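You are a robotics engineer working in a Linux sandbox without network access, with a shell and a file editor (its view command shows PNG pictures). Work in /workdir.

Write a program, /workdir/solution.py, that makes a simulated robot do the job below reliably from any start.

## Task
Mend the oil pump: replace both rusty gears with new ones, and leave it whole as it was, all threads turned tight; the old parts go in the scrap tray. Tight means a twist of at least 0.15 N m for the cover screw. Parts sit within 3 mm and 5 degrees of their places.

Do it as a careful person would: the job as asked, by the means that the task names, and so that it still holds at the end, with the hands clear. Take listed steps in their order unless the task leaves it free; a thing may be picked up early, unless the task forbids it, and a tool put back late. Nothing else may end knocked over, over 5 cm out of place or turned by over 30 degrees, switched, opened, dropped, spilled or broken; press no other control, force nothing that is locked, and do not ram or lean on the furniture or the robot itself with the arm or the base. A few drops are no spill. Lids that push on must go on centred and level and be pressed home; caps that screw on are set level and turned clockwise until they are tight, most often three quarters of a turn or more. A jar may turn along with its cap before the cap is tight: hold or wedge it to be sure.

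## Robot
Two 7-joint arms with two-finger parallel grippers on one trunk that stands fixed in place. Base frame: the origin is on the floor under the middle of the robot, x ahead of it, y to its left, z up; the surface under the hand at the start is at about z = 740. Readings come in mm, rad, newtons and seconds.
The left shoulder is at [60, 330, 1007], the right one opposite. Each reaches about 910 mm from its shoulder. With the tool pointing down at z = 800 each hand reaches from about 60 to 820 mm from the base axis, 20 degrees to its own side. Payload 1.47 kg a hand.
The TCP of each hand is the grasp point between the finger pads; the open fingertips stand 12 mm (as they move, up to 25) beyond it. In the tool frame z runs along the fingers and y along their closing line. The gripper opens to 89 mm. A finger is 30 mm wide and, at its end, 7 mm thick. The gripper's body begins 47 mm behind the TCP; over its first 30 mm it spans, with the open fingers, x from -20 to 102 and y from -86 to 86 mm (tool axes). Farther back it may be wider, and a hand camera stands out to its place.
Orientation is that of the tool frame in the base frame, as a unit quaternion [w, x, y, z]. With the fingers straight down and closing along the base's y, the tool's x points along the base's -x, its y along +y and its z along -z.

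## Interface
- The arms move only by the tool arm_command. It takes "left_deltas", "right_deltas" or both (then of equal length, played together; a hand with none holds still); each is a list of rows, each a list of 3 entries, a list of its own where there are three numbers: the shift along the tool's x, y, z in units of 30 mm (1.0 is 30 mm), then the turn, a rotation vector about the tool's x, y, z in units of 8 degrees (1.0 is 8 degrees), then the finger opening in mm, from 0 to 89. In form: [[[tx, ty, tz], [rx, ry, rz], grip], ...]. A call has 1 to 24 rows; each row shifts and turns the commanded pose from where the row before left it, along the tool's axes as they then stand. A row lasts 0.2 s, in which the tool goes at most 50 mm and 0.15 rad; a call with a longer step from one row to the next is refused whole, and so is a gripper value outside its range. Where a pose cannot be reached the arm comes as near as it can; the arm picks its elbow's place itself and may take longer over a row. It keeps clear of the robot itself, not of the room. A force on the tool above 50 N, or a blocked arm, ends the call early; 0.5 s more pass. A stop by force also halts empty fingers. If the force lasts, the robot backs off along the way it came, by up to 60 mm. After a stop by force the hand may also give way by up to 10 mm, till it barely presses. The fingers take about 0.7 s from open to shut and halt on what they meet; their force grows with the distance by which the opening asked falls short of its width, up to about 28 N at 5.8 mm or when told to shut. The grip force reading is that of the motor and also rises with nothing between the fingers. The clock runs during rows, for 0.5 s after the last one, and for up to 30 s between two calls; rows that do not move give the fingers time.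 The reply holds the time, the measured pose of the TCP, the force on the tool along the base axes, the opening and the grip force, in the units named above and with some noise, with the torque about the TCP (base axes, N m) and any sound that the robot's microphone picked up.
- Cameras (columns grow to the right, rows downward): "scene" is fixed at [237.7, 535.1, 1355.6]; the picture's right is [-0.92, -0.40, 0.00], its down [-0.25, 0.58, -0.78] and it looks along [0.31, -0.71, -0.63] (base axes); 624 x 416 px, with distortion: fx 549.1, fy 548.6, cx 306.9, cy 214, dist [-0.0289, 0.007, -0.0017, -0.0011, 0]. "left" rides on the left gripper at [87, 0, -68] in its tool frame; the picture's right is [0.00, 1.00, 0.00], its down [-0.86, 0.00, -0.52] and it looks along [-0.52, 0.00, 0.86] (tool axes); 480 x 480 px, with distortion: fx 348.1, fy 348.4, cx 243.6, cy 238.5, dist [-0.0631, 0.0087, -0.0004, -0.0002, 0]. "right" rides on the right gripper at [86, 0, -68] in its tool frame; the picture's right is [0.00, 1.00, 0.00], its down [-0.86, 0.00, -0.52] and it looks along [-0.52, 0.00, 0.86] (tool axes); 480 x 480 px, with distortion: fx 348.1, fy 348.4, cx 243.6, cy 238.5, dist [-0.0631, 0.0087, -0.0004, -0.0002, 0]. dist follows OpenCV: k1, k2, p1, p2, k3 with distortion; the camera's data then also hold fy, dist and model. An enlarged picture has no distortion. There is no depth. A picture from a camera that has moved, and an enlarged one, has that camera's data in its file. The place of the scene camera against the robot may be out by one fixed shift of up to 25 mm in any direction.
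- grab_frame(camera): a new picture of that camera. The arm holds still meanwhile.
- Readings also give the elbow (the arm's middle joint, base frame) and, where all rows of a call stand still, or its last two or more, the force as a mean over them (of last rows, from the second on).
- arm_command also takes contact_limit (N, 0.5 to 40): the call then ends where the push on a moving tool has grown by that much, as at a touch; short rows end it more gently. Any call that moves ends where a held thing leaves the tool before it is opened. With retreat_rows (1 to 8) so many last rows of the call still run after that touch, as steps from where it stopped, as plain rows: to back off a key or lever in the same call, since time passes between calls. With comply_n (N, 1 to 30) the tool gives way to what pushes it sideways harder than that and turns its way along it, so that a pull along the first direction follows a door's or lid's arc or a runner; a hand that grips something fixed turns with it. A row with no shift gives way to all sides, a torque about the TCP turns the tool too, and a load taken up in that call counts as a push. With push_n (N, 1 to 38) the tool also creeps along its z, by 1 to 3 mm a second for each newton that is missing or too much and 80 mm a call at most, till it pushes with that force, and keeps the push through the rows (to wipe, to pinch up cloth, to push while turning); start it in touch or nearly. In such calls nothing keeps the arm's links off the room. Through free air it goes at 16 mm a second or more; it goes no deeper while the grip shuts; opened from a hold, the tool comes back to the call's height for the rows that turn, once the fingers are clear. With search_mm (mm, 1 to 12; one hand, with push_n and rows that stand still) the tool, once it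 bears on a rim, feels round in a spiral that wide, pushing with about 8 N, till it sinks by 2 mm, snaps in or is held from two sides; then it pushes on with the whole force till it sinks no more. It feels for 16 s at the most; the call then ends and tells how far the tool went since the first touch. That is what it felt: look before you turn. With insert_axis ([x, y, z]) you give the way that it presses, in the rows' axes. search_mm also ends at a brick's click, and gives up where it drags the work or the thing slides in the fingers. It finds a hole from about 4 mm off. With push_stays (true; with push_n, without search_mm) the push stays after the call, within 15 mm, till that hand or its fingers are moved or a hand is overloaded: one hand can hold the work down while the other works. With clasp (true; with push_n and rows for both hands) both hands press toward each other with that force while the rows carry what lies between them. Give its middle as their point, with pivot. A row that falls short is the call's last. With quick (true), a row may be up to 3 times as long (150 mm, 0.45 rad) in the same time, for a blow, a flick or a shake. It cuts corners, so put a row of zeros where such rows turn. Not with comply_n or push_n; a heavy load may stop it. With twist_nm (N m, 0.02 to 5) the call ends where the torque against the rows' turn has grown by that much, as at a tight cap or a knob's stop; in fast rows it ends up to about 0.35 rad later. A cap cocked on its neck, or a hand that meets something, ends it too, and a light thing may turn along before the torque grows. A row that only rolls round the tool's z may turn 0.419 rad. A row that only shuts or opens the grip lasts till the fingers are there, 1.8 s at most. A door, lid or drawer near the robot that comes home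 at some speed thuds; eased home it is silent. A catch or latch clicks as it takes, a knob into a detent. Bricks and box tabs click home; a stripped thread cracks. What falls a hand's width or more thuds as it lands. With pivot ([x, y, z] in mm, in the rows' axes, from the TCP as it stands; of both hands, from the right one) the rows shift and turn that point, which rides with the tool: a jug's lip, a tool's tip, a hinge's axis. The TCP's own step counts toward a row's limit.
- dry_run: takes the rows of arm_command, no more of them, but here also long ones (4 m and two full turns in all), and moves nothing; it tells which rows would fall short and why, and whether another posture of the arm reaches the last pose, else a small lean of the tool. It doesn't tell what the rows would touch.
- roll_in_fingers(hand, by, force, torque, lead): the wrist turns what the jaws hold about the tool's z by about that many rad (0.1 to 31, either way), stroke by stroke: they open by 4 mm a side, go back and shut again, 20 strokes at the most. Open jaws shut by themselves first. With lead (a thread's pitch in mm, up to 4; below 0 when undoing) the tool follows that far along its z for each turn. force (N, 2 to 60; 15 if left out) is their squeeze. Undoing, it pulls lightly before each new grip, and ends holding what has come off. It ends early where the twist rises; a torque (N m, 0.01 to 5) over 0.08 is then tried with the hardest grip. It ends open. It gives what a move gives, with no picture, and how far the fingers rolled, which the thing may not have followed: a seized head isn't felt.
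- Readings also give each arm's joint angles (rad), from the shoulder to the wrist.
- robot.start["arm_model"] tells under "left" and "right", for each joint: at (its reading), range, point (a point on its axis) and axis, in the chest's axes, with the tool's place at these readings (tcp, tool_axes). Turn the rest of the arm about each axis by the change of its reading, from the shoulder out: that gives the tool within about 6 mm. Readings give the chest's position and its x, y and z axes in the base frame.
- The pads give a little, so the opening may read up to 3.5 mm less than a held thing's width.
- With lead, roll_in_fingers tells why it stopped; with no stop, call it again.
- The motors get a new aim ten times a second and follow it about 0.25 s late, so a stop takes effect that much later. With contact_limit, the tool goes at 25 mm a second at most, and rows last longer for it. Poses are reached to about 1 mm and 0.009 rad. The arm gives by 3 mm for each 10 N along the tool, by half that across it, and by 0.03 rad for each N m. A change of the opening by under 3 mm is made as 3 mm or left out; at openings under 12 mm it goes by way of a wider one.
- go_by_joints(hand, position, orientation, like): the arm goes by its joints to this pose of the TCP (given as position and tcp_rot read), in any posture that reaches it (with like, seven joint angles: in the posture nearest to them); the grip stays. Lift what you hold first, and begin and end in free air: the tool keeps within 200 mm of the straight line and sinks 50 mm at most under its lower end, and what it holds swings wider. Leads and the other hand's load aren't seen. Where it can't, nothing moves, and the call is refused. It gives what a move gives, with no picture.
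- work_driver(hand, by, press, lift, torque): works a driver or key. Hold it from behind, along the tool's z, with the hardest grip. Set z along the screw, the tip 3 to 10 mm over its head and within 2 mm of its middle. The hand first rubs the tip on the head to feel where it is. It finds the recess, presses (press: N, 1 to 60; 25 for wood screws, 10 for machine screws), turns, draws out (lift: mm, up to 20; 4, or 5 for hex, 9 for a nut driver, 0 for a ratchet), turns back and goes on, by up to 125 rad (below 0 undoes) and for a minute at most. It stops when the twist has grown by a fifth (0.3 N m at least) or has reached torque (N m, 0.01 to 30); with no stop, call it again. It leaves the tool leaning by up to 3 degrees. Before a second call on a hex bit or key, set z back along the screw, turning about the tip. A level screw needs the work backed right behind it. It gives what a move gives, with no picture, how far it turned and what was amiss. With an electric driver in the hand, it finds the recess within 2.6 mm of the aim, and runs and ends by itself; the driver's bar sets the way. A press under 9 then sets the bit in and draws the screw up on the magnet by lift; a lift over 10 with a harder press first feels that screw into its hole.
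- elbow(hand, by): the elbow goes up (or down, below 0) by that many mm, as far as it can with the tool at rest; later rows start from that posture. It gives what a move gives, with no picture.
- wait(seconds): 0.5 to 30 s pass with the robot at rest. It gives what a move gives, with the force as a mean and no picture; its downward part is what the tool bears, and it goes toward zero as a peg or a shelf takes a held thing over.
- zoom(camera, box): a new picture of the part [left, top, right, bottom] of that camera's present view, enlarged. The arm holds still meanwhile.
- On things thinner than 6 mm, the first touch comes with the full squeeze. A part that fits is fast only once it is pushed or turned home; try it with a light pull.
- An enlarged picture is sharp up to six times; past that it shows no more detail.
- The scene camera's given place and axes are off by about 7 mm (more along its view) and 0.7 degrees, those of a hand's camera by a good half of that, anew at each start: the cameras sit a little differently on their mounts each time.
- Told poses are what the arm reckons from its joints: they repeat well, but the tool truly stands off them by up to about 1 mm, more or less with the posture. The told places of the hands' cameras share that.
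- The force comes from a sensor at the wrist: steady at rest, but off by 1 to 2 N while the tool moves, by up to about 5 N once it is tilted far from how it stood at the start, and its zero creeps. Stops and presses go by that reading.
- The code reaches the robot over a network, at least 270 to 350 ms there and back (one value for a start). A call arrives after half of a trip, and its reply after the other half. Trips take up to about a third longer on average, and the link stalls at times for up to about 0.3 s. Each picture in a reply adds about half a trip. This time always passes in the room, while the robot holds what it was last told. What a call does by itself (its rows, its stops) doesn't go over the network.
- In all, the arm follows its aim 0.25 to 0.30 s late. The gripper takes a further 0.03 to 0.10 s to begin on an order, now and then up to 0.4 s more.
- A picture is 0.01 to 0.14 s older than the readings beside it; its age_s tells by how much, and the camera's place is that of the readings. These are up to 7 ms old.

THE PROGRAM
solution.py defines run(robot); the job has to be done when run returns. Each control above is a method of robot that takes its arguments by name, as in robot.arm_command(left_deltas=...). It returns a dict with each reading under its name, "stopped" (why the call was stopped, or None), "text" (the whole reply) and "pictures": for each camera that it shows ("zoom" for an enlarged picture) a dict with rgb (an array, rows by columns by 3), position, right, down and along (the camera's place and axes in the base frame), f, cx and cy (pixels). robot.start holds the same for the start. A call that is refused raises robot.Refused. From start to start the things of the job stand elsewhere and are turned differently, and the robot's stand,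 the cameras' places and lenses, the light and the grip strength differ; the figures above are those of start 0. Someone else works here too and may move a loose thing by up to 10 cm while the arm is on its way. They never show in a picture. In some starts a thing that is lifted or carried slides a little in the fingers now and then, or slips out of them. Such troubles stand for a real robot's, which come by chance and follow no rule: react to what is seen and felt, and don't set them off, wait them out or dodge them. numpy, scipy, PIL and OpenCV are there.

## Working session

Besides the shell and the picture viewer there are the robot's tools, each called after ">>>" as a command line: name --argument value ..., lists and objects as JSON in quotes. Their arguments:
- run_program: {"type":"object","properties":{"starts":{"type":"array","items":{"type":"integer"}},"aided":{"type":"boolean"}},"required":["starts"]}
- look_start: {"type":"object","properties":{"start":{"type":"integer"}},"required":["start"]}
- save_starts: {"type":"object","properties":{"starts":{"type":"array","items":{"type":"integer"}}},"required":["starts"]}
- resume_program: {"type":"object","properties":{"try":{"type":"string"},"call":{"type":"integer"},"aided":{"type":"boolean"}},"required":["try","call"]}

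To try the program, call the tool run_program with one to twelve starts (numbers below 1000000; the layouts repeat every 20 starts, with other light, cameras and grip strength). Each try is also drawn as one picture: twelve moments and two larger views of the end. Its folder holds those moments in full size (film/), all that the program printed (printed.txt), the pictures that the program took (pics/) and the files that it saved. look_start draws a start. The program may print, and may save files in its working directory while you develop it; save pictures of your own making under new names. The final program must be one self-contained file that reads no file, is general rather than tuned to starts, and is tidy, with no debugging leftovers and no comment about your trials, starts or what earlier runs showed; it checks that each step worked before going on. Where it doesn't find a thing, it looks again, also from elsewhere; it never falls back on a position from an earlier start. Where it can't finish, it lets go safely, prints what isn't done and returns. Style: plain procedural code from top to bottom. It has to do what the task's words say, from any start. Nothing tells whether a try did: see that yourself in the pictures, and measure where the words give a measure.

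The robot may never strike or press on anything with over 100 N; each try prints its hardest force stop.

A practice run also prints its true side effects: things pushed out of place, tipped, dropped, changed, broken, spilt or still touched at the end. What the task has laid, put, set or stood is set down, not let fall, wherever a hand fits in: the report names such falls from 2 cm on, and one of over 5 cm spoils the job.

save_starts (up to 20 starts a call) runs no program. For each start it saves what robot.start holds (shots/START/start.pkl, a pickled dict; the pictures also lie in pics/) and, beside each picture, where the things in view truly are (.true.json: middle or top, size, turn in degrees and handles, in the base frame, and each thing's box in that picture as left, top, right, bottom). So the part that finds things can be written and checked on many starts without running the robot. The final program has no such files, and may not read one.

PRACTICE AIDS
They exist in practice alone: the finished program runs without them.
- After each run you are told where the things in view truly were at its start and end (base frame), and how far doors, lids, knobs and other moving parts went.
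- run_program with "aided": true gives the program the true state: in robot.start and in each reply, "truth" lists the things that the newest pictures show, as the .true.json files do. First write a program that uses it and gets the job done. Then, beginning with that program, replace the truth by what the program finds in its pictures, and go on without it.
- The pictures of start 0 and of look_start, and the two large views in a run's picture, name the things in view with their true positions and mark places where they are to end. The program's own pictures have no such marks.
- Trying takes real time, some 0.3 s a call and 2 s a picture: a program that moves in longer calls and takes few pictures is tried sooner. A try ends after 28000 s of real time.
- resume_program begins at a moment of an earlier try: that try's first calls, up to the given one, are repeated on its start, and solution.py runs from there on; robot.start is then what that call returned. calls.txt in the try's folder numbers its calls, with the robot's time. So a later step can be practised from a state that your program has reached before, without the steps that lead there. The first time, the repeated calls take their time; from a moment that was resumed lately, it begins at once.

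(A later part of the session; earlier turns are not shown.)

```bash
cd /workdir && cat src/d_finding.py src/e_motion.py
```

```text
# ---------------------------------------------------------------- finding things in pictures

def without(picture, solids, margin=0):
    """The picture with the parts that these solids cover left out."""
    shown = picture['open'].copy()
    for corners in solids:
        outline = cv2.convexHull(to_pixels(picture, corners).round().astype(np.int32))
        cv2.fillConvexPoly(shown, outline, 0)
        cv2.polylines(shown, [outline], True, 0, 2 * margin + 1)
    return dict(picture, open=shown)


def tints(picture):
    """Log ratios of red to green and of green to blue, counted from the bench's own colour."""
    image = np.log(cv2.GaussianBlur(picture['image'], (0, 0), 1) + 0.02)
    ratios = image[..., :2] - image[..., 1:]
    light = image[..., 1] * picture['open'] - 9 * (1 - picture['open'])
    return ratios - np.median(ratios[light > np.percentile(light, 60)], axis=0)


def colour_cue(low, high):
    return lambda picture: ((tints(picture) > low) & (tints(picture) < high)).all(2).astype(np.float32)


def metal_cue(picture):
    """How crowded with crisp edges the picture is."""
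    grey = cv2.GaussianBlur(picture['image'].mean(2), (0, 0), 0.6)
    crisp = abs(grey - cv2.GaussianBlur(grey, (0, 0), 1.5)) / np.median(grey[picture['open'] > 0])
    return (crisp / 0.06).clip(0, 1) ** 2


def likely_places(pictures, cue, grid, radius, count):
    """The points of a level grid where most views show the cue, strongest first."""
    radius /= length(grid[1, 0] - grid[0, 0])
    total, views = 0, 0
    for picture in pictures:
        pixels = to_pixels(picture, grid)
        shown = sample(picture['open'], pixels)
        total, views = total + shown * sample(cue(picture), pixels), views + shown
    score = ndimage.gaussian_filter(total, radius / 2) / (ndimage.gaussian_filter(views, radius / 2) + 0.5)
    peaks = np.argwhere((score == ndimage.maximum_filter(score, int(3 * radius))) & (score > 0.03))
    return [grid[i, j] for i, j in sorted(peaks, key=lambda peak: -score[tuple(peak)])[:count]]


def match(body, poses, pictures, reach, step, spreads=(5, 5, 8, 1.5)):
    """Share of edges met and pose, for the best of these poses once slid and fitted."""
    rough = search(body, poses, pictures, reach, step)[0][1]
    return settle(body, rough, pictures, step * np.array([2.5, 1.5, 0.9, 0.5]), spreads)


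def showing(pictures, point):
    pixels = [to_pixels(picture, np.array([[point]])) for picture in pictures]
    return [picture for picture, pixel in zip(pictures, pixels) if sample(picture['open'], pixel)[0, 0] > 0.5]


BLUE = colour_cue((-0.5, -0.6), (-0.06, -0.15))
RED = colour_cue((0.3, -0.4), (1.5, 0.1))
BRASS = colour_cue((0.03, 0.22), (0.35, 0.9))
WOOD = colour_cue((0.07, 0.05), (0.3, 0.4))
LOOKS = {
    'pump': (PUMP_SHUT, BLUE, 10, 70, range(-180, 0, 10)),
    'tray': (TRAY, RED, 10, 55, range(-180, 0, 6)),
    'gear block': (GEAR_BLOCK, WOOD, 30, 50, range(-180, 0, 6)),
    'key block': (KEY_IN_BLOCK, RED, 85, 20, range(-180, 0, 6)),
    'leaflet': (LEAFLET, BLUE, 57, 45, range(-30, 31, 2))}
TUMBLES = {'gear': (180, 12, (0, 18), 1.2), 'key': (180, 12, range(0, 180, 15), 2.5),
           'plate': (90, 15, range(0, 180, 6), 3), 'cover': (60, 15, range(0, 180, 6), 3)}


def discover(name, pictures, middle):
    """Tries a thing's shape wherever the pictures show its colour round the middle; gives the best share and pose."""
    body, cue, height, radius, yaws = LOOKS[name]
    best = 0, None
    for point in likely_places(pictures, cue, ground(at_height(middle, TABLE + height), 420, 4), radius, 5):
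        views = showing(pictures, point)
        for reach in (45, 25, 10) if views else ():
            share, pose = match(body, [flat_pose(*point[:2], TABLE, yaw) for yaw in yaws], views, reach, 2.5)
            point = pose[0]
            best = max(best, (share, pose), key=lambda found: found[0])
    return best


def on_bench(body, pose):
    return raised(pose, TABLE - corners_of(body, pose)[:, 2].min())


def centred(body, point, rotation):
    """The pose that has the middle of the body at the point."""
    return point - rotation @ (body['points'].max(0) + body['points'].min(0)) / 2, rotation


def match_resting(kind, pictures, point, reach):
    """Tries all the ways in which a thing can rest on the bare bench near the point."""
    body, found = BODIES[kind], []
    step, spacing, spreads = (0.8, 10, (3, 3, 6, 1.5, 2, 2)) if kind == 'gear' else (1.5, 4, (5, 5, 8, 1.5))
    for tilt, roll in [(tilt, 90) for tilt in RESTS[kind]] + [(90, 0)] * (kind == 'gear'):
        yaws = range(0, 360, spacing) if tilt % 180 else range(0, 36, 6) if kind == 'gear' else range(0, 180, spacing)
        poses = [on_bench(body, centred(body, point, turn('z', yaw) @ turn('y', tilt) @ turn('z', roll))) for yaw in yaws]
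        found.append(match(body, poses, pictures, reach, step, spreads))
    share, pose = max(found, key=lambda result: result[0])
    return share, on_bench(body, pose)


def match_tumbled(kind, pictures, point, reach, rises, hovering):
    """Tries a thing in every attitude and at every rise over the point, then fits the likeliest few of each place.

    hovering(pose) tells how far a pose is from anything that could bear it."""
    body, (steepest, spacing, rolls, step) = BODIES[kind], TUMBLES[kind]
    rotations = [turn('z', yaw) @ turn('y', tilt) @ turn('z', roll) for tilt in range(0, steepest + 1, spacing) for roll in rolls
                 for yaw in np.linspace(0, 360, 1 + int(360 / spacing * np.sin(np.radians(tilt))), endpoint=False)]
    chosen = []
    for _, pose in search(body, [centred(body, point, rotation) for rotation in rotations], pictures, reach, step, rises):
        if len(chosen) < 24 and sum(length(pose[0] - other[0]) < 12 for other in chosen) < 6 and hovering(pose) < 12:
            chosen.append(pose)

    def refined(pose):
        share, pose = settle(body, pose, pictures, np.geomspace(2.5 * step, 0.5, 6), (4, 4, 8, 4, 8, 8))
        return share * (hovering(pose) < 4), pose

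    best = max(map(refined, chosen), key=lambda result: result[0], default=(0, None))
    if kind == 'gear' and chosen:
        return max(best, refined(compose(best[1], (-5 * UP, turn('x', 180)))), key=lambda result: result[0])
    return best


def looks_rusty(pose, picture):
    points = GEAR['points'][seen_edges(GEAR, pose, picture['camera'][0])] * 0.85
    return np.median(sample(tints(picture).sum(2), to_pixels(picture, placed(pose, points)[:, None]))) > 0.19


# ---------------------------------------------------------------- the robot

SHOULDERS = {'left': np.array([60.0, 330.0, 1007.0]), 'right': np.array([60.0, -330.0, 1007.0])}
OUTWARD = {'left': 1, 'right': -1}
HANDS = tuple(SHOULDERS)
DOWN = np.diag([-1.0, 1.0, -1.0])

state = {}    # the robot, its latest reply, the hand in use and what that hand holds
things = {}   # name: pose, for all that is known and not in the hand
fitted = {}   # name: pose in the pump's frame, for the parts that sit in the pump


class Mishap(Exception):
    """A step did not come out as it should; the message says what was seen or felt."""


def kind_of(name):
    return 'gear' if name.startswith(('old gear', 'new gear')) else name


def call(control, **arguments):
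    reply = getattr(state['robot'], control)(**arguments)
    if 'time_s' in reply:
        state.update(reply=reply, at_rest=control == 'wait')
    return reply


def reading(name, hand=None):
    return np.array(state['reply'][f"{hand or state['hand']}_{name}"], float)


def tool(hand=None):
    return reading('position', hand), Rotation.from_quat(np.roll(reading('tcp_rot', hand), -1)).as_matrix()


def come_to_rest():
    if not state['at_rest']:
        call('wait', seconds=0.5)


def hand_pose(position, yaw, pitch=0):
    """A tool that points down; a pitch above zero lifts the side with the camera."""
    return np.array(position, float), turn('z', yaw) @ turn('y', pitch) @ DOWN


def rolled_pose(hand, position, roll):
    """The same with the yaw counted from the arm's own direction."""
    return hand_pose(position, heading(position - SHOULDERS[hand]) + roll)


def arm_state(hand, pose):
    """The reach that the arm has to spare at this pose, and the wrist's roll, which cannot pass 0 or 360."""
    x, y, z = local(pose, SHOULDERS[hand]) + [0, 0, 247]
    return 638 - np.hypot(np.hypot(x, y) - 76, z), heading([x, y]) % 360


def wrist_bend(hand, pose):
    """About how far the tool is bent from the forearm; at zero the wrist flips over and loses much of its reach."""
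    x, y, z = local(pose, SHOULDERS[hand]) + [0, 0, 247]
    span = np.hypot(np.hypot(x, y) - 76, z)
    inner = np.arccos(np.clip((351 ** 2 + span ** 2 - 298 ** 2) / (2 * 351 * span), -1, 1))
    return 77 + np.degrees(np.arcsin(z / span) - inner)


def within_reach(hand, pose, spare=4):
    """The pose, drawn level toward the shoulder as far as needed."""
    inward = at_height(SHOULDERS[hand] - pose[0], 0)
    for _ in range(6):
        pose = pose[0] + max(0, spare - arm_state(hand, pose)[0]) * inward / length(inward), pose[1]
    return pose


def reaching(point, hands=HANDS):
    """The hands that can work straight down on this point."""
    return [hand for hand in hands if arm_state(hand, hand_pose(at_height(point, TABLE + 150), 0))[0] > 4]


def stance(pose, roll):
    """Six numbers that a move can blend: the position, the yaw as the wrist counts it, and the lean."""
    quaternion = Rotation.from_matrix(pose[1] @ DOWN).as_quat()
    yaw = 2 * heading([quaternion[3], quaternion[2]])
    about = heading(pose[0] - SHOULDERS[state['hand']]) + roll
    return np.r_[pose[0], about + wrap(yaw - about), spin_of(turn('z', -yaw) @ pose[1] @ DOWN)[:2]]


def stances(goal):
    """The stance of the hand in use, now and at the goal."""
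    roll = 180 + OUTWARD[state['hand']] * np.degrees(reading('joint angles')[6])
    return stance(tool(), roll), stance(goal, arm_state(state['hand'], goal)[1])


def line(start, end, step=40):
    """The poses of the rows from one stance to another."""
    change = end - start
    count = max(1, int(np.ceil(max(length(change[:3]) / step, (abs(change[3]) + length(change[4:])) / 8.2))))
    blends = [start + change * (i + 1) / count for i in range(count)]
    return [(blend[:3], turn('z', blend[3]) @ spin([*blend[4:], 0]) @ DOWN) for blend in blends]


def row(shift=(0, 0, 0), rotation=(0, 0, 0), opening=None):
    return [[float(mm) / 30 for mm in shift], [float(degrees) / 8 for degrees in rotation],
            float(state['opening'] if opening is None else opening)]


def rows_through(poses):
    steps = [relative(a, b) for a, b in zip([tool()] + poses, poses)]
    return [row(shift, spin_of(rotation)) for shift, rotation in steps]


def play(rows, **limits):
    """Runs rows on the hand in use; gives the reason if they were stopped."""
    for first in range(0, len(rows), 24):
        stopped = call('arm_command', **{state['hand'] + '_deltas': rows[first:first + 24]}, **limits)['stopped']
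        if state['held'] and (reading('width') < state['width'] - 6 or 'left the tool' in (stopped or '')):
            name, state['held'] = state['held'], None
            things[name] = compose(tool(), state['hold'])
            state['astray'].add(name)
            raise Mishap(f'the {name} has left the fingers')
        if stopped:
            return stopped
    return None


def move(goal, step=40, **limits):
    """Goes straight to the goal; gives the reason if it was stopped."""
    start, end = stances(goal)
    end[3] = start[3] + wrap(end[3] - start[3])
    return play(rows_through(line(start, end, step)), **limits)


def set_opening(opening):
    state['opening'] = opening
    play([row()])


def moving_bulks(pose, opening):
    bulks = [(hand_bulk(int(opening)), pose)]
    return bulks + [(BULKS[kind_of(state['held'])], compose(pose, state['hold']))] if state['held'] else bulks


def room(bulks, ignore=()):
    """The least distance from these bodies to the known things."""
    return min([gap(bulk, (BULKS[kind_of(name)], pose)) for bulk in bulks for name, pose in things.items()
                if name not in ignore], default=np.inf)


def lowest(bulks):
    return min(corners_of(*bulk)[:, 2].min() for bulk in bulks)


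def raise_elbow():
    """Rolling the wrist lets the elbow drift aside, which brings the shoulder near its limit."""
    if abs(reading('joint angles')[2]) > 0.5:
        call('elbow', hand=state['hand'], by=250)


def travel(goal, opening=None):
    """Goes up, over and down to the goal at the lowest clear height; empty fingers take the opening on the way."""
    hand = state['hand']
    raise_elbow()
    start, end = stances(goal)
    widths = [state['width']] if state['held'] else {state['opening'], opening or state['opening']}
    for height in np.arange(min(start[2], end[2]), 1120, 12):
        corners = [start] + [np.r_[ends[:2], max(ends[2], height), ends[3:]] for ends in (start, end)] + [end]
        rise, over, fall = ([within_reach(hand, pose, 2) for pose in line(a, b)] for a, b in zip(corners, corners[1:]))
        sweep = (moving_bulks(pose, width) for pose in line(corners[1], corners[2], 25) + rise[-1:] for width in widths)
        if all(lowest(bulks) > TABLE + 12 and room(bulks) > 16 for bulks in sweep):
            break
    rise = rise + rise[-1:] if corners[1][2] > start[2] + 1 else []
    fall = over[-1:] + fall if corners[2][2] > end[2] + 1 else []
    rows = rows_through(rise + over + fall)
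    if opening is not None:
        state['opening'] = opening
        rows[len(rise):] = [[shift, rotation, float(opening)] for shift, rotation, _ in rows[len(rise):]]
    stopped = play(rows)
    shift, rotation = relative(tool(), goal)
    if stopped or length(shift) > 8 or length(spin_of(rotation)) > 4:
        state['failed'].append(goal)
        raise Mishap(f'the {hand} hand did not get to its goal ({stopped or "it fell short"})')
    raise_elbow()


def park():
    outward = OUTWARD[state['hand']]
    travel(hand_pose([280, 400 * outward, 1080], 50 * outward), 60)


def use(hand):
    """One hand works at a time while the other waits aside."""
    if hand != state['hand']:
        park()
        state.update(hand=hand, opening=60)


def ease(hand, pose, opening, ignore=()):
    """How comfortable this pose is for the hand, by room, reach and turning; None where it will not do."""
    spare, roll = arm_state(hand, pose)
    spare = min(spare, arm_state(hand, raised(pose, 55))[0])
    bulks, lean = moving_bulks(pose, opening), 180 - tilt_of(pose)
    if spare < 3 or not 20 < roll < 340 or wrist_bend(hand, pose) < 10 or lowest(bulks[:1]) < TABLE + lean / 10:
        return None
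    if any(length(pose[0][:2] - failed[0][:2]) < 15 and length(spin_of(pose[1].T @ failed[1])) < 12 for failed in state['failed']):
        return None
    free = room(bulks, ignore)
    if free < max(0.5, 2 - state['tries'] / 2):
        return None
    effort = abs(roll - arm_state(hand, tool(hand))[1]) / 90 + lean / 8 + 3 * (hand != state['hand'])
    return min(free, 18) + min(spare, 30) / 5 - effort


def easiest(hands, poses, opening, ignore=()):
    """The best pair of hand and pose, or None."""
    scored = [(ease(hand, pose, opening, ignore), hand, pose) for hand in hands for pose in poses]
    best = max((entry for entry in scored if entry[0] is not None), key=lambda entry: entry[0], default=None)
    return best and best[1:]


# ---------------------------------------------------------------- looking

def axes_of(data):
    return Rotation.from_matrix(np.array([data['right'], data['down'], data['along']], float).T).as_matrix()


def lens_of(data):
    return dict(focal=np.array([data['f'], data.get('fy', data['f'])]), centre=np.array([data['cx'], data['cy']]),
                dist=data.get('dist', np.zeros(5)), frame=len(data['rgb']))


def picture_from(hand, data):
    """A hand camera's picture with its corrected place, and with the fingers left out."""
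    mount = state['mounts'][hand]
    pose = reading('position', hand), axes_of(data) @ mount[1].T
    image = data['rgb'].astype(np.float32) / 160
    picture = dict(lens_of(data), image=image, tool=pose, camera=compose(pose, mount),
                   open=np.pad(np.ones(image.shape[:2], np.float32)[2:-2, 2:-2], 2))
    fingers = [placed(pose, solid) for solid in hand_solids(reading('width', hand))[:6]]
    return without(corrected(picture, state['corrections'][hand]), fingers, 2)


def look(points=None):
    """A picture by the hand in use, enlarged round the points if there are any."""
    hand = state['hand']
    come_to_rest()
    if points is None:
        return picture_from(hand, call('grab_frame', camera=hand)['pictures'][hand])
    view = dict(state['lenses'][hand], camera=compose(tool(), state['mounts'][hand]))
    pixels, frame = to_pixels(corrected(view, state['corrections'][hand]), points), view['frame']
    half = int(np.clip(np.ptp(pixels, axis=0).max() / 2 + 8, frame / 12, frame / 2))
    x, y = (int(np.clip(middle, half, frame - half)) for middle in (pixels.min(0) + pixels.max(0)) / 2)
    return picture_from(hand, call('zoom', camera=hand, box=[x - half, y - half, x + half, y + half])['pictures']['zoom'])


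def around(point, radius):
    return point + radius * np.vstack([np.eye(3), -np.eye(3)])


def apart_from(picture, names, margin=3):
    """The picture with these things left out."""
    return without(picture, [placed(things[name], solid) for name in names for solid in BULKS[kind_of(name)]['solids']], margin)


def past_load(picture):
    """The picture with what the hand holds left out."""
    if not state['held']:
        return picture
    kind, pose = kind_of(state['held']), compose(picture['tool'], state['hold'])
    return without(picture, [placed(pose, solid) for solid in BULKS[kind]['solids']], 4)


def among_things(picture, name):
    """The picture made ready for seeing one thing: other gears are left out, and the rest hide what is behind them."""
    others = [other for other in things if other != name and other not in state['astray']]
    gears = [other for other in others if kind_of(other) == 'gear']
    screens = [(BULKS[other], things[other]) for other in others if other not in gears]
    return dict(apart_from(past_load(picture), gears, 1), screens=screens)
```

```bash
cd /workdir && cat src/f_handling.py
```

```text
# ---------------------------------------------------------------- keeping track of things

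def pump_point(x, z):
    return placed(things['pump'], [x, 0, z])


def place_pump(pose):
    things['pump'] = pose
    things.update({name: compose(pose, seat) for name, seat in fitted.items()})


def measure_pump(picture):
    """The arm's own errors change with its posture, so the pump is measured anew before each fine move."""
    body = PUMP_COVERED if 'cover' in fitted else PUMP_PLATED if 'plate' in fitted else PUMP_OPEN
    known = at_height(things['pump'][0], TABLE), things['pump'][1]
    share, pose = match(body, [known], [past_load(picture)], 5, 1, (3, 3, 1, 0.3))
    if share < 0.3:
        raise Mishap('the pump does not look as it should')
    place_pump(pose)


def measure_hold(*pictures):
    """Measures how the held thing sits in the fingers; it may have slid, most likely downward."""
    kind, hold, pads = kind_of(state['held']), state['hold'], np.array([0, 0, 15])
    down = turn('y', heading(-pictures[0]['tool'][1][2, ::-2]))

    def slid(numbers):
        rotation = spin(numbers[3:])
        return pads + down @ numbers[:3] + rotation @ (hold[0] - pads), rotation @ hold[1]

    def arrange(numbers):
        return compose(pictures[0]['tool'], slid(numbers)), pictures

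    spreads = (0.4 if kind == 'key' and held_upright() else 2, 0.7, 5, 0.5, 2, 5 if kind == 'gear' else 1)
    near = [(0, 0), (-1.5, 0), (1.5, 0), (0, -3), (0, 3), (0, 6), (0, 9)]
    far = [(x, z) for x in range(-12, 13, 4) for z in (-4, 0, 4, 8, 12, 16)]
    results = []
    for shifts in (near, far):
        results += [fit(BODIES[kind], arrange, spreads, (2.5, 1.5, 0.8, 0.5), np.array([x, 0, z, 0, 0, 0.0])) for x, z in shifts]
        numbers, share = max(results, key=lambda result: result[1] - abs(result[0][0]) / 60 - abs(result[0][2]) / 300)
        if share > (0.6 if held_upright() else 0.7):
            break
    if share > 0.3:
        state['hold'] = slid(numbers)
    return share, numbers  #DEV


def measure_loose(name, *pictures):
    """Measures the exact place of a loose thing; tells whether it still is where it was seen, else it counts as astray."""
    kind, known = kind_of(name), things[name]
    step, spreads = (0.8, (3, 3, 6, 1.5, 2, 2)) if kind == 'gear' else (1, (3, 3, 3, 1.5))
    views = [among_things(picture, name) for picture in pictures]
    share, pose = match(BODIES[kind], [nudged(known, [0, 0, yaw]) for yaw in (0, -4, 4)], views, 7, step, spreads)
    if share > 0.45:
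        things[name] = nudged(known, [*(pose[0] - known[0])[:2], spin_of(pose[1] @ known[1].T)[2]])
    else:
        state['astray'].add(name)
    return share > 0.45


def confirm(name, picture):
    if not measure_loose(name, picture):
        raise Mishap(f'the {name} is no longer where it was')


def go_over(point, height):
    """Yields twice, with the hand over the point and its camera on two different sides."""
    hands = reaching(point) or [max(HANDS, key=lambda hand: arm_state(hand, hand_pose(point, 0))[0])]
    use(state['hand'] if state['hand'] in hands or state['held'] else hands[0])
    hand = state['hand']
    near_end = 1 if arm_state(hand, tool())[1] < 180 else -1
    for roll in (35, 110):
        poses = (within_reach(hand, rolled_pose(hand, at_height(point, z), near_end * roll), 12) for z in np.arange(TABLE + height, 1120, 20))
        travel(next(pose for pose in poses if pose[0][2] > 1090 or room(moving_bulks(pose, 80)) > 8), None if state['held'] else 80)
        yield


def match_key(pictures):
    """Notes the key if it stands in its block."""
    block = things['key block'][0]
    poses = [flat_pose(*block[:2], TABLE + KEY_DEPTH, yaw) for yaw in range(-180, 0, 8)]
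    share, pose = match(KEY, poses, pictures, 8, 1.5)
    if share > 0.35:
        things['key'] = at_height(pose[0], TABLE + KEY_DEPTH), pose[1]
    return share > 0.35


def sits(pose, seat):
    """Whether a part is in its place, both given in the pump's frame."""
    return length(pose[0] - seat[0]) < 2.5 and tilt_of(pose) < 4


def note_place(name, pose):
    """Notes where a thing has come to lie, a lid with its ends as they last were; a part may have dropped into its seat."""
    if name == 'plate' and tilt_of(pose) > 90:
        pose = compose(pose, (6 * UP, turn('x', 180)))
    if name in SEATS and abs(wrap(yaw_of(pose) - yaw_of(things[name]))) > 90:
        pose = compose(pose, flat_pose(0, 0, 0, 180))
    things[name] = pose
    seat = relative(things['pump'], pose)
    x, y, z = seat[0]
    in_cavity = kind_of(name) == 'gear' and np.hypot(abs(x) - SEAT_SPAN, y) < 4 and z < GEAR_SEAT + 14 and tilt_of(seat) < 10
    if in_cavity or name in SEATS and sits(seat, SEATS[name]):
        fitted[name] = seat


def in_tray(name):
    return name in things and (abs(local(things['tray'], things[name][0])) < [56, 51, 40]).all()


def inspect(name, point, reach):
    """Looks from two sides for a thing within reach of the point, at rest on the bench or else tumbled anyhow."""
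    kind, point = kind_of(name), at_height(point, TABLE + 22)
    radius = reach + (24 if kind == 'gear' else 60)
    pictures = [among_things(look(around(point, radius)), name) for _ in go_over(point, 92 + radius)]
    spots, rises = [point], range(-18, 25, 6) if kind == 'gear' else range(-18, 91, 9)
    if kind == 'gear' and reach > 20:
        spots = [spot for rise in (3, 48) for spot in likely_places(pictures, metal_cue, ground(point + rise * UP, reach, 2), 18, 2)]
        reach = 20

    def hovering(pose):
        height = lowest([(BODIES[kind], pose)]) - TABLE
        return max(-height, min(height, room([(BULKS[kind], pose)], [name, 'leaflet', *state['astray']])))

    def mistaken(pose):
        mixed = len({other[:3] for other in state['astray'] if kind_of(other) == 'gear'}) > 1
        return kind == 'gear' and mixed and looks_rusty(pose, pictures[0]) != name.startswith('old')

    found = [(share, pose) for share, pose in (match_resting(kind, pictures, spot, reach) for spot in spots) if not mistaken(pose)]
    for spot in spots if name in things or state['tries'] > 1 else ():
        if all(share < 0.6 for share, _ in found):
            share, pose = match_tumbled(kind, pictures, spot, reach, rises, hovering)
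            found += [(share - 0.05, pose)] if share and not mistaken(pose) else []
    share, pose = max(found, key=lambda result: result[0], default=(0, None))
    if share > 0.45:
        note_place(name, pose)
    return share > 0.45


def outlying(points):
    """How far points lie from the middle of the bench toward its edges, off which a thing might roll."""
    return (abs(points - things['pump'][0])[..., :2] - [120, 200]).clip(0).max(-1)


def look_round_for(name):
    """Searches the bench round the place where a thing was last, each time from elsewhere."""
    in_block = name == 'key' and length(things['key'][0] - things['key block'][0]) < 12
    kind, sought = kind_of(name), 'key block' if in_block else name
    centre = things[name][0] + [*[(0, 0), (0, 160), (0, -160), (-120, 0), (0, 300), (100, 0)][state['searches'] % 6], 0]
    others = [other for other in things if other not in (name, sought) and other not in state['astray']]
    pictures = [apart_from(past_load(look()), others) for _ in go_over(centre, 290)]
    cue = {'gear': metal_cue, 'plate': BRASS, 'key': RED}.get(kind)
    points = likely_places(pictures, cue, ground(at_height(centre, TABLE + 18), 220, 2), 18, 6) if cue else []
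    if not cue or in_block:
        half = 45 if name == 'key block' else 90
        poses = [flat_pose(*centre[:2], TABLE, yaw_of(things[sought]) + yaw) for yaw in range(-half, half, 5)]
        share, pose = match(KEY_IN_BLOCK if in_block else BODIES[name], poses, pictures, 160, 2)
        if share > 0.45 and sought != 'cover':
            things[sought] = at_height(pose[0], TABLE), pose[1]
            if not in_block or match_key(pictures):
                return True
        points += [pose[0]] * (sought == 'cover')
    return any(inspect(name, point, 16 if kind == 'gear' else 50) for point in [point for point in points if outlying(point) < 160][:3])


def seek(name):
    """Finds a thing that was moved or has slipped away: where it fell, on the pump, in the tray, or on the bench."""
    kind, last, searches = kind_of(name), things[name], state['searches']
    bulks = [(BULKS[kind], last)]
    awkward = lowest(bulks) > TABLE + KEY_DEPTH + 1 or name != 'key' and room(bulks, [name]) < 10
    place = [last[0] if awkward else None, things['pump'][0], things['tray'][0], last[0]][searches % 4]
    if not (kind in TUMBLES and place is not None and inspect(name, place, 80) or look_round_for(name)):
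        state['searches'] += 1
        raise Mishap(f'the {name} is not to be seen')
    state['astray'].discard(name)
    state['searches'] = 0


def find_strays():
    """Finds what has gone astray, and what it may have knocked; fingers that have caught it anew first put it down."""
    if not state['held'] and state['opening'] == 0 and reading('width') > 3:
        move((at_height(tool()[0], TABLE + 30), tool()[1]), 5, contact_limit=3)
        set_opening(state['release'])
    place = things[min(state['astray'])][0]
    pictures = [look() for _ in go_over(place, 260)]
    for name, pose in list(things.items()):
        loose = kind_of(name) in BODIES and name not in {*fitted, *state['astray']} and (name == 'tray' or not in_tray(name))
        if loose and length((pose[0] - place)[:2]) < 170 and showing(pictures, pose[0]):
            measure_loose(name, *showing(pictures, pose[0]))
    for name in sorted(state['astray']):
        seek(name)


# ---------------------------------------------------------------- taking and putting

def upright_grips(name):
    """The grips by which a thing can be fitted, as groups of (opening, width, tool poses), best group first."""
    kind, pose = kind_of(name), things[name]
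    if tilt_of(pose) > (40 if kind in SEATS else 12):
        return []
    if kind == 'gear':
        yaws = yaw_of(things['pump']) + np.array([0, 180]) if name in fitted else range(0, 360, 15)
        return [(28, 12, [hand_pose(placed(pose, [0, 0, 36]), yaw) for yaw in yaws])]
    if kind == 'key':
        return [(40, 16, [compose(pose, hand_pose([0, 0, 69.5], half)) for half in (0, 180)])]
    height = 26 if kind == 'cover' else 23.4 + 0.6 * (state['tries'] % 3) if name in fitted else 23
    return [(opening, 54, [compose(pose, hand_pose([x, 0, height], half)) for x in shifts for half in (0, 180)])
            for opening, shifts in ((70, [0]), (64, [0]), (64, [-14, 14, -24, 24]))]


def pitches_for(hold, tilt, least=-27):
    """The pitches of the tool that bring a thing held like this to that tilt."""
    x, _, z = DOWN @ hold[1][:, 2]
    pitches = {round(wrap(side * tilt - heading([z, x])), 1) for side in SIDES}
    return [pitch for pitch in pitches if least < pitch < 52]


def tips_further(gear, grip, opening):
    """Whether the wrist can tip a gear from this grip to its next rest, with the hand clear of the bench."""
    hold = relative(grip, gear)
    for pitch in pitches_for(hold, max([rest for rest in RESTS['gear'] if rest < tilt_of(gear) - 15], default=0)):
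        pose = hand_pose([0, 0, 0], 0, pitch)
        if lowest([(hand_bulk(opening), pose)]) - lowest([(GEAR, compose(pose, hold))]) > abs(pitch) / 10 - 0.5:
            return True
    return False


def stands_key(key, grip):
    """Whether the wrist can bring the key upright from this grip."""
    return bool(pitches_for(relative(grip, key), 0, -48))


def other_grips(name):
    """Groups of grips by which a thing can be moved: the first two bring it nearer upright, later ones are for cramped places."""
    kind, pose = kind_of(name), things[name]
    tilt, axis = tilt_of(pose), pose[1][:, 2]
    across = (0, 180) if 15 < tilt < 165 else range(0, 360, 20)

    def grips(opening, width, height, shifts, yaws=across, rolls=(0,), depth=7, wanted=lambda grip: True):
        point = placed(pose, [0, 0, height])
        rotations = [spin(roll * axis) @ hand_pose(point, heading(axis) + yaw, pitch)[1]
                     for roll in rolls for yaw in yaws for pitch in range(-24, 49, 8)]
        poses = [(point + rotation @ [shift, 0, depth - fingertip(width)], rotation) for rotation in rotations for shift in shifts]
        return opening, width, list(filter(wanted, poses))

    def past_teeth(grip):
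        return gap((hand_bulk(12), grip), (TEETH, pose)) > 1

    if kind == 'gear':
        yield grips(56, 35, -2.5, [0], wanted=lambda grip: tips_further(pose, grip, 56))
        yield grips(46, 35, -2.5, (0, -6, 6), wanted=lambda grip: tips_further(pose, grip, 46))
        yield grips(46, 35, -2.5, (0, -6, 6, -11, 11))
        for height in (19, -20):
            yield grips(24, 12, height, (0, -5, 5, -10, 10), wanted=past_teeth)
        if abs(tilt - 90) < 15:
            yield grips(60, 49, 0, (0, -5, 5, -9, 9), yaws=(-90, 90))
            yield grips(46, 35, -2.5, (0, -6, 6), depth=4)
        if 15 < tilt < 165:
            yield grips(46, 35, -2.5, (0, -8, 8), rolls=(-15, 15, -30, 30, -45, 45))
            for height in (19, -20):
                yield grips(24, 12, height, (0, -10, 10), rolls=(-15, 15, -30, 30, -45, 45, -65, 65), wanted=past_teeth)
    elif kind == 'key':
        level = abs(pose[1][2, 0]) < 0.1 and 15 < tilt < 165
        for depth in (7, 4):
            yield grips(80, 64, 75.4, (10, 11.5), depth=depth, wanted=lambda grip: level and stands_key(pose, grip))
        yield grips(80, 64, 75.4, (0, -8, 8), depth=5, wanted=lambda grip: level)
        for height in (45, 30, 15):
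            yield grips(22, 6, height, (0, -10, 10), depth=4, rolls=(0, -20, 20))
    else:
        middle = 3 if kind == 'plate' else 8
        rotations = [turn('z', half) @ turn('y', pitch) @ DOWN for half in (0, 180) for pitch in range(-60, 61, 15)]
        for depth in (8, 4):
            yield 66, 54, [compose(pose, ([x, 0, middle] + rotation[:, 2] * (depth - fingertip(54)), rotation))
                           for rotation in rotations for x in (0, -18, 18) if (pose[1] @ rotation)[2, 2] < -0.75]


def choose_grip(name, hands, groups):
    """The hand, tool pose, opening and width from the first group that has room, or None."""
    for opening, width, poses in groups:
        choice = easiest(hands, poses, opening, (name, 'pump') if name in fitted else (name,))
        if choice:
            return *choice, opening, width
    return None


def righting_grip(name, hands):
    """A grip from which a lying thing can be brought nearer upright; the key only by a hand that reaches its block."""
    return choose_grip(name, hands if name == 'key' else HANDS, itertools.islice(other_grips(name), 2))


def take(name, choice):
    """Looks again from just above, grips, and lifts while feeling for resistance."""
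    if not choice:
        raise Mishap(f'no hand has room to take the {name}')
    hand, grip, opening, width = choice
    use(hand)
    planned = things[name]
    outline = corners_of(BULKS[kind_of(name)], planned)
    hover = max(30, outline[:, 2].max() + 10 - lowest(moving_bulks(grip, opening)))
    travel(raised(grip, hover), opening)
    if name in fitted:
        measure_pump(look(around(pump_point(0, HOUSING_TOP), 60)))
    else:
        confirm(name, look(outline))
    grip = compose(things[name], relative(planned, grip))
    if length((grip[0] - tool()[0])[:2]) > 1.5:
        move(raised(grip, hover))
        come_to_rest()
    trouble = 'the fingers met something on the way down'
    if not move(grip, 5, contact_limit=4) or tool()[0][2] < grip[0][2] + 2.5:
        set_opening(0)
        trouble = f"the fingers shut to {reading('width'):.0f} mm" if abs(reading('width') - width) > 5 else lift(name, opening)
    if trouble:
        set_opening(opening)
        move(raised(tool(), hover))
        if name not in fitted:
            state['astray'].add(name)
            state['failed'].append(grip)
        raise Mishap(f'could not take the {name}: {trouble}')


def lift(name, opening):
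    """Raises the gripped thing; one that resists is left where it is, and the reason is given."""
    grip, pose, seat = tool(), things.pop(name), fitted.pop(name, None)
    shift, rotation = relative(grip, pose)
    state.update(held=name, hold=(shift * [1, abs(shift[1]) > 3, 1], rotation), width=reading('width'), release=opening)
    if move(raised(grip, 36), contact_limit=10):
        move(grip, 3, contact_limit=4)
        state['held'], things[name] = None, pose
        fitted.update({name: seat} if seat else {})
        return 'it did not come up'
    return None


def drag_clear(name):
    """Presses the shut fingers on a thing that lies too close to something, and draws it toward open bench."""
    kind, pose = kind_of(name), things[name]
    middle, half = {'gear': (-2.5, 17), 'key': (75.4, 8), 'plate': (3, 3), 'cover': (16, 15)}[kind]
    top = placed(pose, [0, 0, middle]) + (half + fingertip(0)) * UP
    shift = max(circle(32, corners=12), key=lambda shift: room([(BULKS[kind], nudged(pose, shift))], [name]))
    choice = easiest(HANDS, [hand_pose(top, yaw) for yaw in range(0, 360, 15)], 0, [name])
    if not choice or lowest([(BODIES[kind], pose)]) > TABLE + 35:
        raise Mishap(f'no hand has room to take the {name}')
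    use(choice[0])
    travel(raised(choice[1], 25), 0)
    state['astray'].add(name)
    if move(raised(choice[1], -8), 4, contact_limit=5):
        play(rows_through(line(*stances(nudged(tool(), shift)), 4)), push_n=10)
    move(raised(tool(), 40))
    things[name] = nudged(pose, shift)
    seek(name)


def holding_at(pose):
    """The tool pose that puts the held thing at this pose."""
    return compose(pose, inverse(state['hold']))


def let_go():
    name, state['held'] = state['held'], None
    things[name] = compose(tool(), state['hold'])
    set_opening(state['release'])


def standing_at(point, rotation):
    """The pose with this rotation of the tool in which the held thing rests on the point."""
    thing = point, rotation @ state['hold'][1]
    return holding_at(raised(thing, point[2] - corners_of(BODIES[kind_of(state['held'])], thing)[:, 2].min()))


def rest_on(goal):
    """Lowers the held thing until it is felt to stand, and only then lets go."""
    move(raised(goal, 9))
    touched = move(raised(goal, -6), 2.5, contact_limit=3)
    if not touched or tool()[0][2] > goal[0][2] + 7:
        move(raised(goal, 40))
        state['failed'].append(goal)
        raise Mishap(f"the {state['held']} did not come to rest at the height of its place")
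    let_go()


def free_spots(hands):
    """A choice of bare places round the pump that the hand in use and one of these can reach."""
    spots = things['pump'][0] + box(range(-176, 100, 14), range(-238, 250, 14), [3])
    spots = np.array([spot for spot in spots if reaching(spot, hands) and reaching(spot, [state['hand']])])
    space = np.min([distances(BULKS[kind_of(name)], pose, spots) for name, pose in things.items()], axis=0)
    stretch = np.min([np.linalg.norm((spots - SHOULDERS[hand])[:, :2], axis=1) for hand in hands], axis=0)
    score = space.clip(0, 100) - 0.2 * (stretch - 600).clip(0) - 0.08 * np.linalg.norm(spots - tool()[0], axis=1)
    chosen = []
    for spot in spots[np.argsort(-score)[:150]]:
        if all(length(spot - other) > 25 for other in chosen):
            chosen.append(spot)
    return [at_height(spot, TABLE) for spot in chosen[:24]]


def handy(pose, hands):
    """Whether the held thing, resting at this pose, could be taken upright by one of these hands or be tipped further."""
    name, state['held'] = state['held'], None
    things[name] = pose
    groups = upright_grips(name)
    choice = choose_grip(name, hands, groups) if groups else righting_grip(name, hands)
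    state['held'] = name
    del things[name]
    return choice is not None


def resting_goal(hands):
    """The tool pose for setting the held thing down, a gear as upright as the wrist allows."""
    spots, end_to_end = free_spots(hands), abs(state['hold'][1][1, 2]) > 0.7
    for pitches in [[0]] if end_to_end else [pitches_for(state['hold'], rest) for rest in RESTS[kind_of(state['held'])]]:
        goals = [standing_at(spot, hand_pose(spot, yaw, pitch)[1]) for spot in spots for yaw in range(0, 360, 30) for pitch in pitches]
        scored = [(ease(state['hand'], raised(goal, 1), state['release']), goal) for goal in goals]
        scored = [(outlying(goal[0]) / 8 - score, goal) for score, goal in scored if score is not None]
        for _, goal in sorted(scored, key=lambda entry: entry[0])[:40]:
            if handy(compose(goal, state['hold']), hands):
                return goal
    raise Mishap(f"there is no room to set the {state['held']} down")


def put_key_in(yaws):
    """Stands the held key in its block at the handiest of these yaws; tells whether the hand can do so."""
    def goal(yaw):
        return holding_at(flat_pose(*things['key block'][0][:2], TABLE + KEY_DEPTH, yaw))

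    scores = {yaw: ease(state['hand'], raised(goal(yaw), 10), state['release'], ['key block']) for yaw in yaws}
    yaw = max((yaw for yaw in yaws if scores[yaw] is not None), key=scores.get, default=None)
    if yaw is None:
        return False
    travel(raised(goal(yaw), 50))
    picture = look(np.vstack([corners_of(KEY_BLOCK, things['key block']), corners_of(KEY, compose(tool(), state['hold']))]))
    measure_hold(picture)
    confirm('key block', picture)
    press_home(goal(yaw), 7, 4, 5 * held_upright())
    let_go()
    things['key'] = flat_pose(*things['key block'][0][:2], TABLE + KEY_DEPTH, yaw)
    return True


def set_down(hands):
    """Puts the held thing on a free spot within reach of these hands, or the key in its block."""
    name = state['held']
    if name == 'key' and put_key_in([state['key yaw'] + yaw for yaw in range(0, 360, 180 if held_upright() else 15)]):
        return
    goal = resting_goal(hands)
    spot = at_height(compose(goal, state['hold'])[0], TABLE)
    travel(raised(goal, 30))
    measure_hold(look(corners_of(BODIES[kind_of(name)], compose(tool(), state['hold']))))
    rest_on(standing_at(spot, goal[1]))
    if name in SEATS:
        things[name] = flat_pose(*things[name][0][:2], TABLE, yaw_of(things[name]))
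    elif name != 'key' and not inspect(name, spot, 16):
        state['astray'].add(name)
        raise Mishap(f'the {name} did not stay where it was put')


def empty_hand():
    if state['held']:
        set_down([state['hand']])


def stand(name, hands):
    """Regrasps a thing until it rests upright where one of these hands can take it; gives that grip."""
    if state['held'] != name:
        empty_hand()
    for _ in range(7):
        if state['held'] != name:
            choice = choose_grip(name, hands, upright_grips(name))
            if choice:
                return choice
            choice = choose_grip(name, HANDS, upright_grips(name))
            if name not in fitted:
                choice = choice or righting_grip(name, hands) or choose_grip(name, HANDS, other_grips(name))
                if not choice:
                    drag_clear(name)
                    continue
            take(name, choice)
        set_down(hands)
    raise Mishap(f'the {name} will not stand upright')


def held_upright():
    """Whether the hand has its load in the grip by which it can be fitted."""
    width = {'gear': 12, 'key': 16}.get(kind_of(state['held']), 54)
    return bool(state['hold'][1][2, 2] < -0.98 and abs(state['width'] - width) < 5)


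def fetch(name, hands):
    """Ends with the thing held upright in one of these hands."""
    if state['held'] != name or state['hand'] not in hands or not held_upright():
        take(name, stand(name, hands))


def roll_rows(degrees, step=24):
    """Rows that turn the tool anticlockwise, seen from above."""
    count = int(np.ceil(abs(degrees) / step))
    return [row(rotation=(0, 0, -degrees / count)) for _ in range(count)]


def wriggle_rows(depth, twist):
    """Rows that go down while twisting to and fro, which eases a part past its chamfer."""
    down = [row((0, 0, depth / 2))]
    return roll_rows(twist) + roll_rows(-2 * twist) + down + roll_rows(2 * twist) + roll_rows(-twist) + down


def press_home(goal, slack, force, twist):
    """Lowers the tool until it bears; where the held thing has landed on a rim, wriggles it, then tries close by."""
    def lower(target):
        move(raised(target, goal[0][2] - 8 - target[0][2]), 2.5, contact_limit=force)
        return tool()[0][2] < goal[0][2] + slack

    for shift in [(0, 0), *circle(1 + 0.4 * (state['tries'] % 3), corners=6)]:
        target = nudged(raised(goal, tool()[0][2] - goal[0][2] + (4 if any(shift) else -3)), shift)
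        move(target)
        if lower(target):
            return
        play([row((0, 0, 2))] + wriggle_rows(1.6, twist) + [row((0, 0, -3))])
        if lower(tool()):
            return
    move(raised(tool(), 30), 10)
    raise Mishap(f"the {state['held']} does not go in")
```

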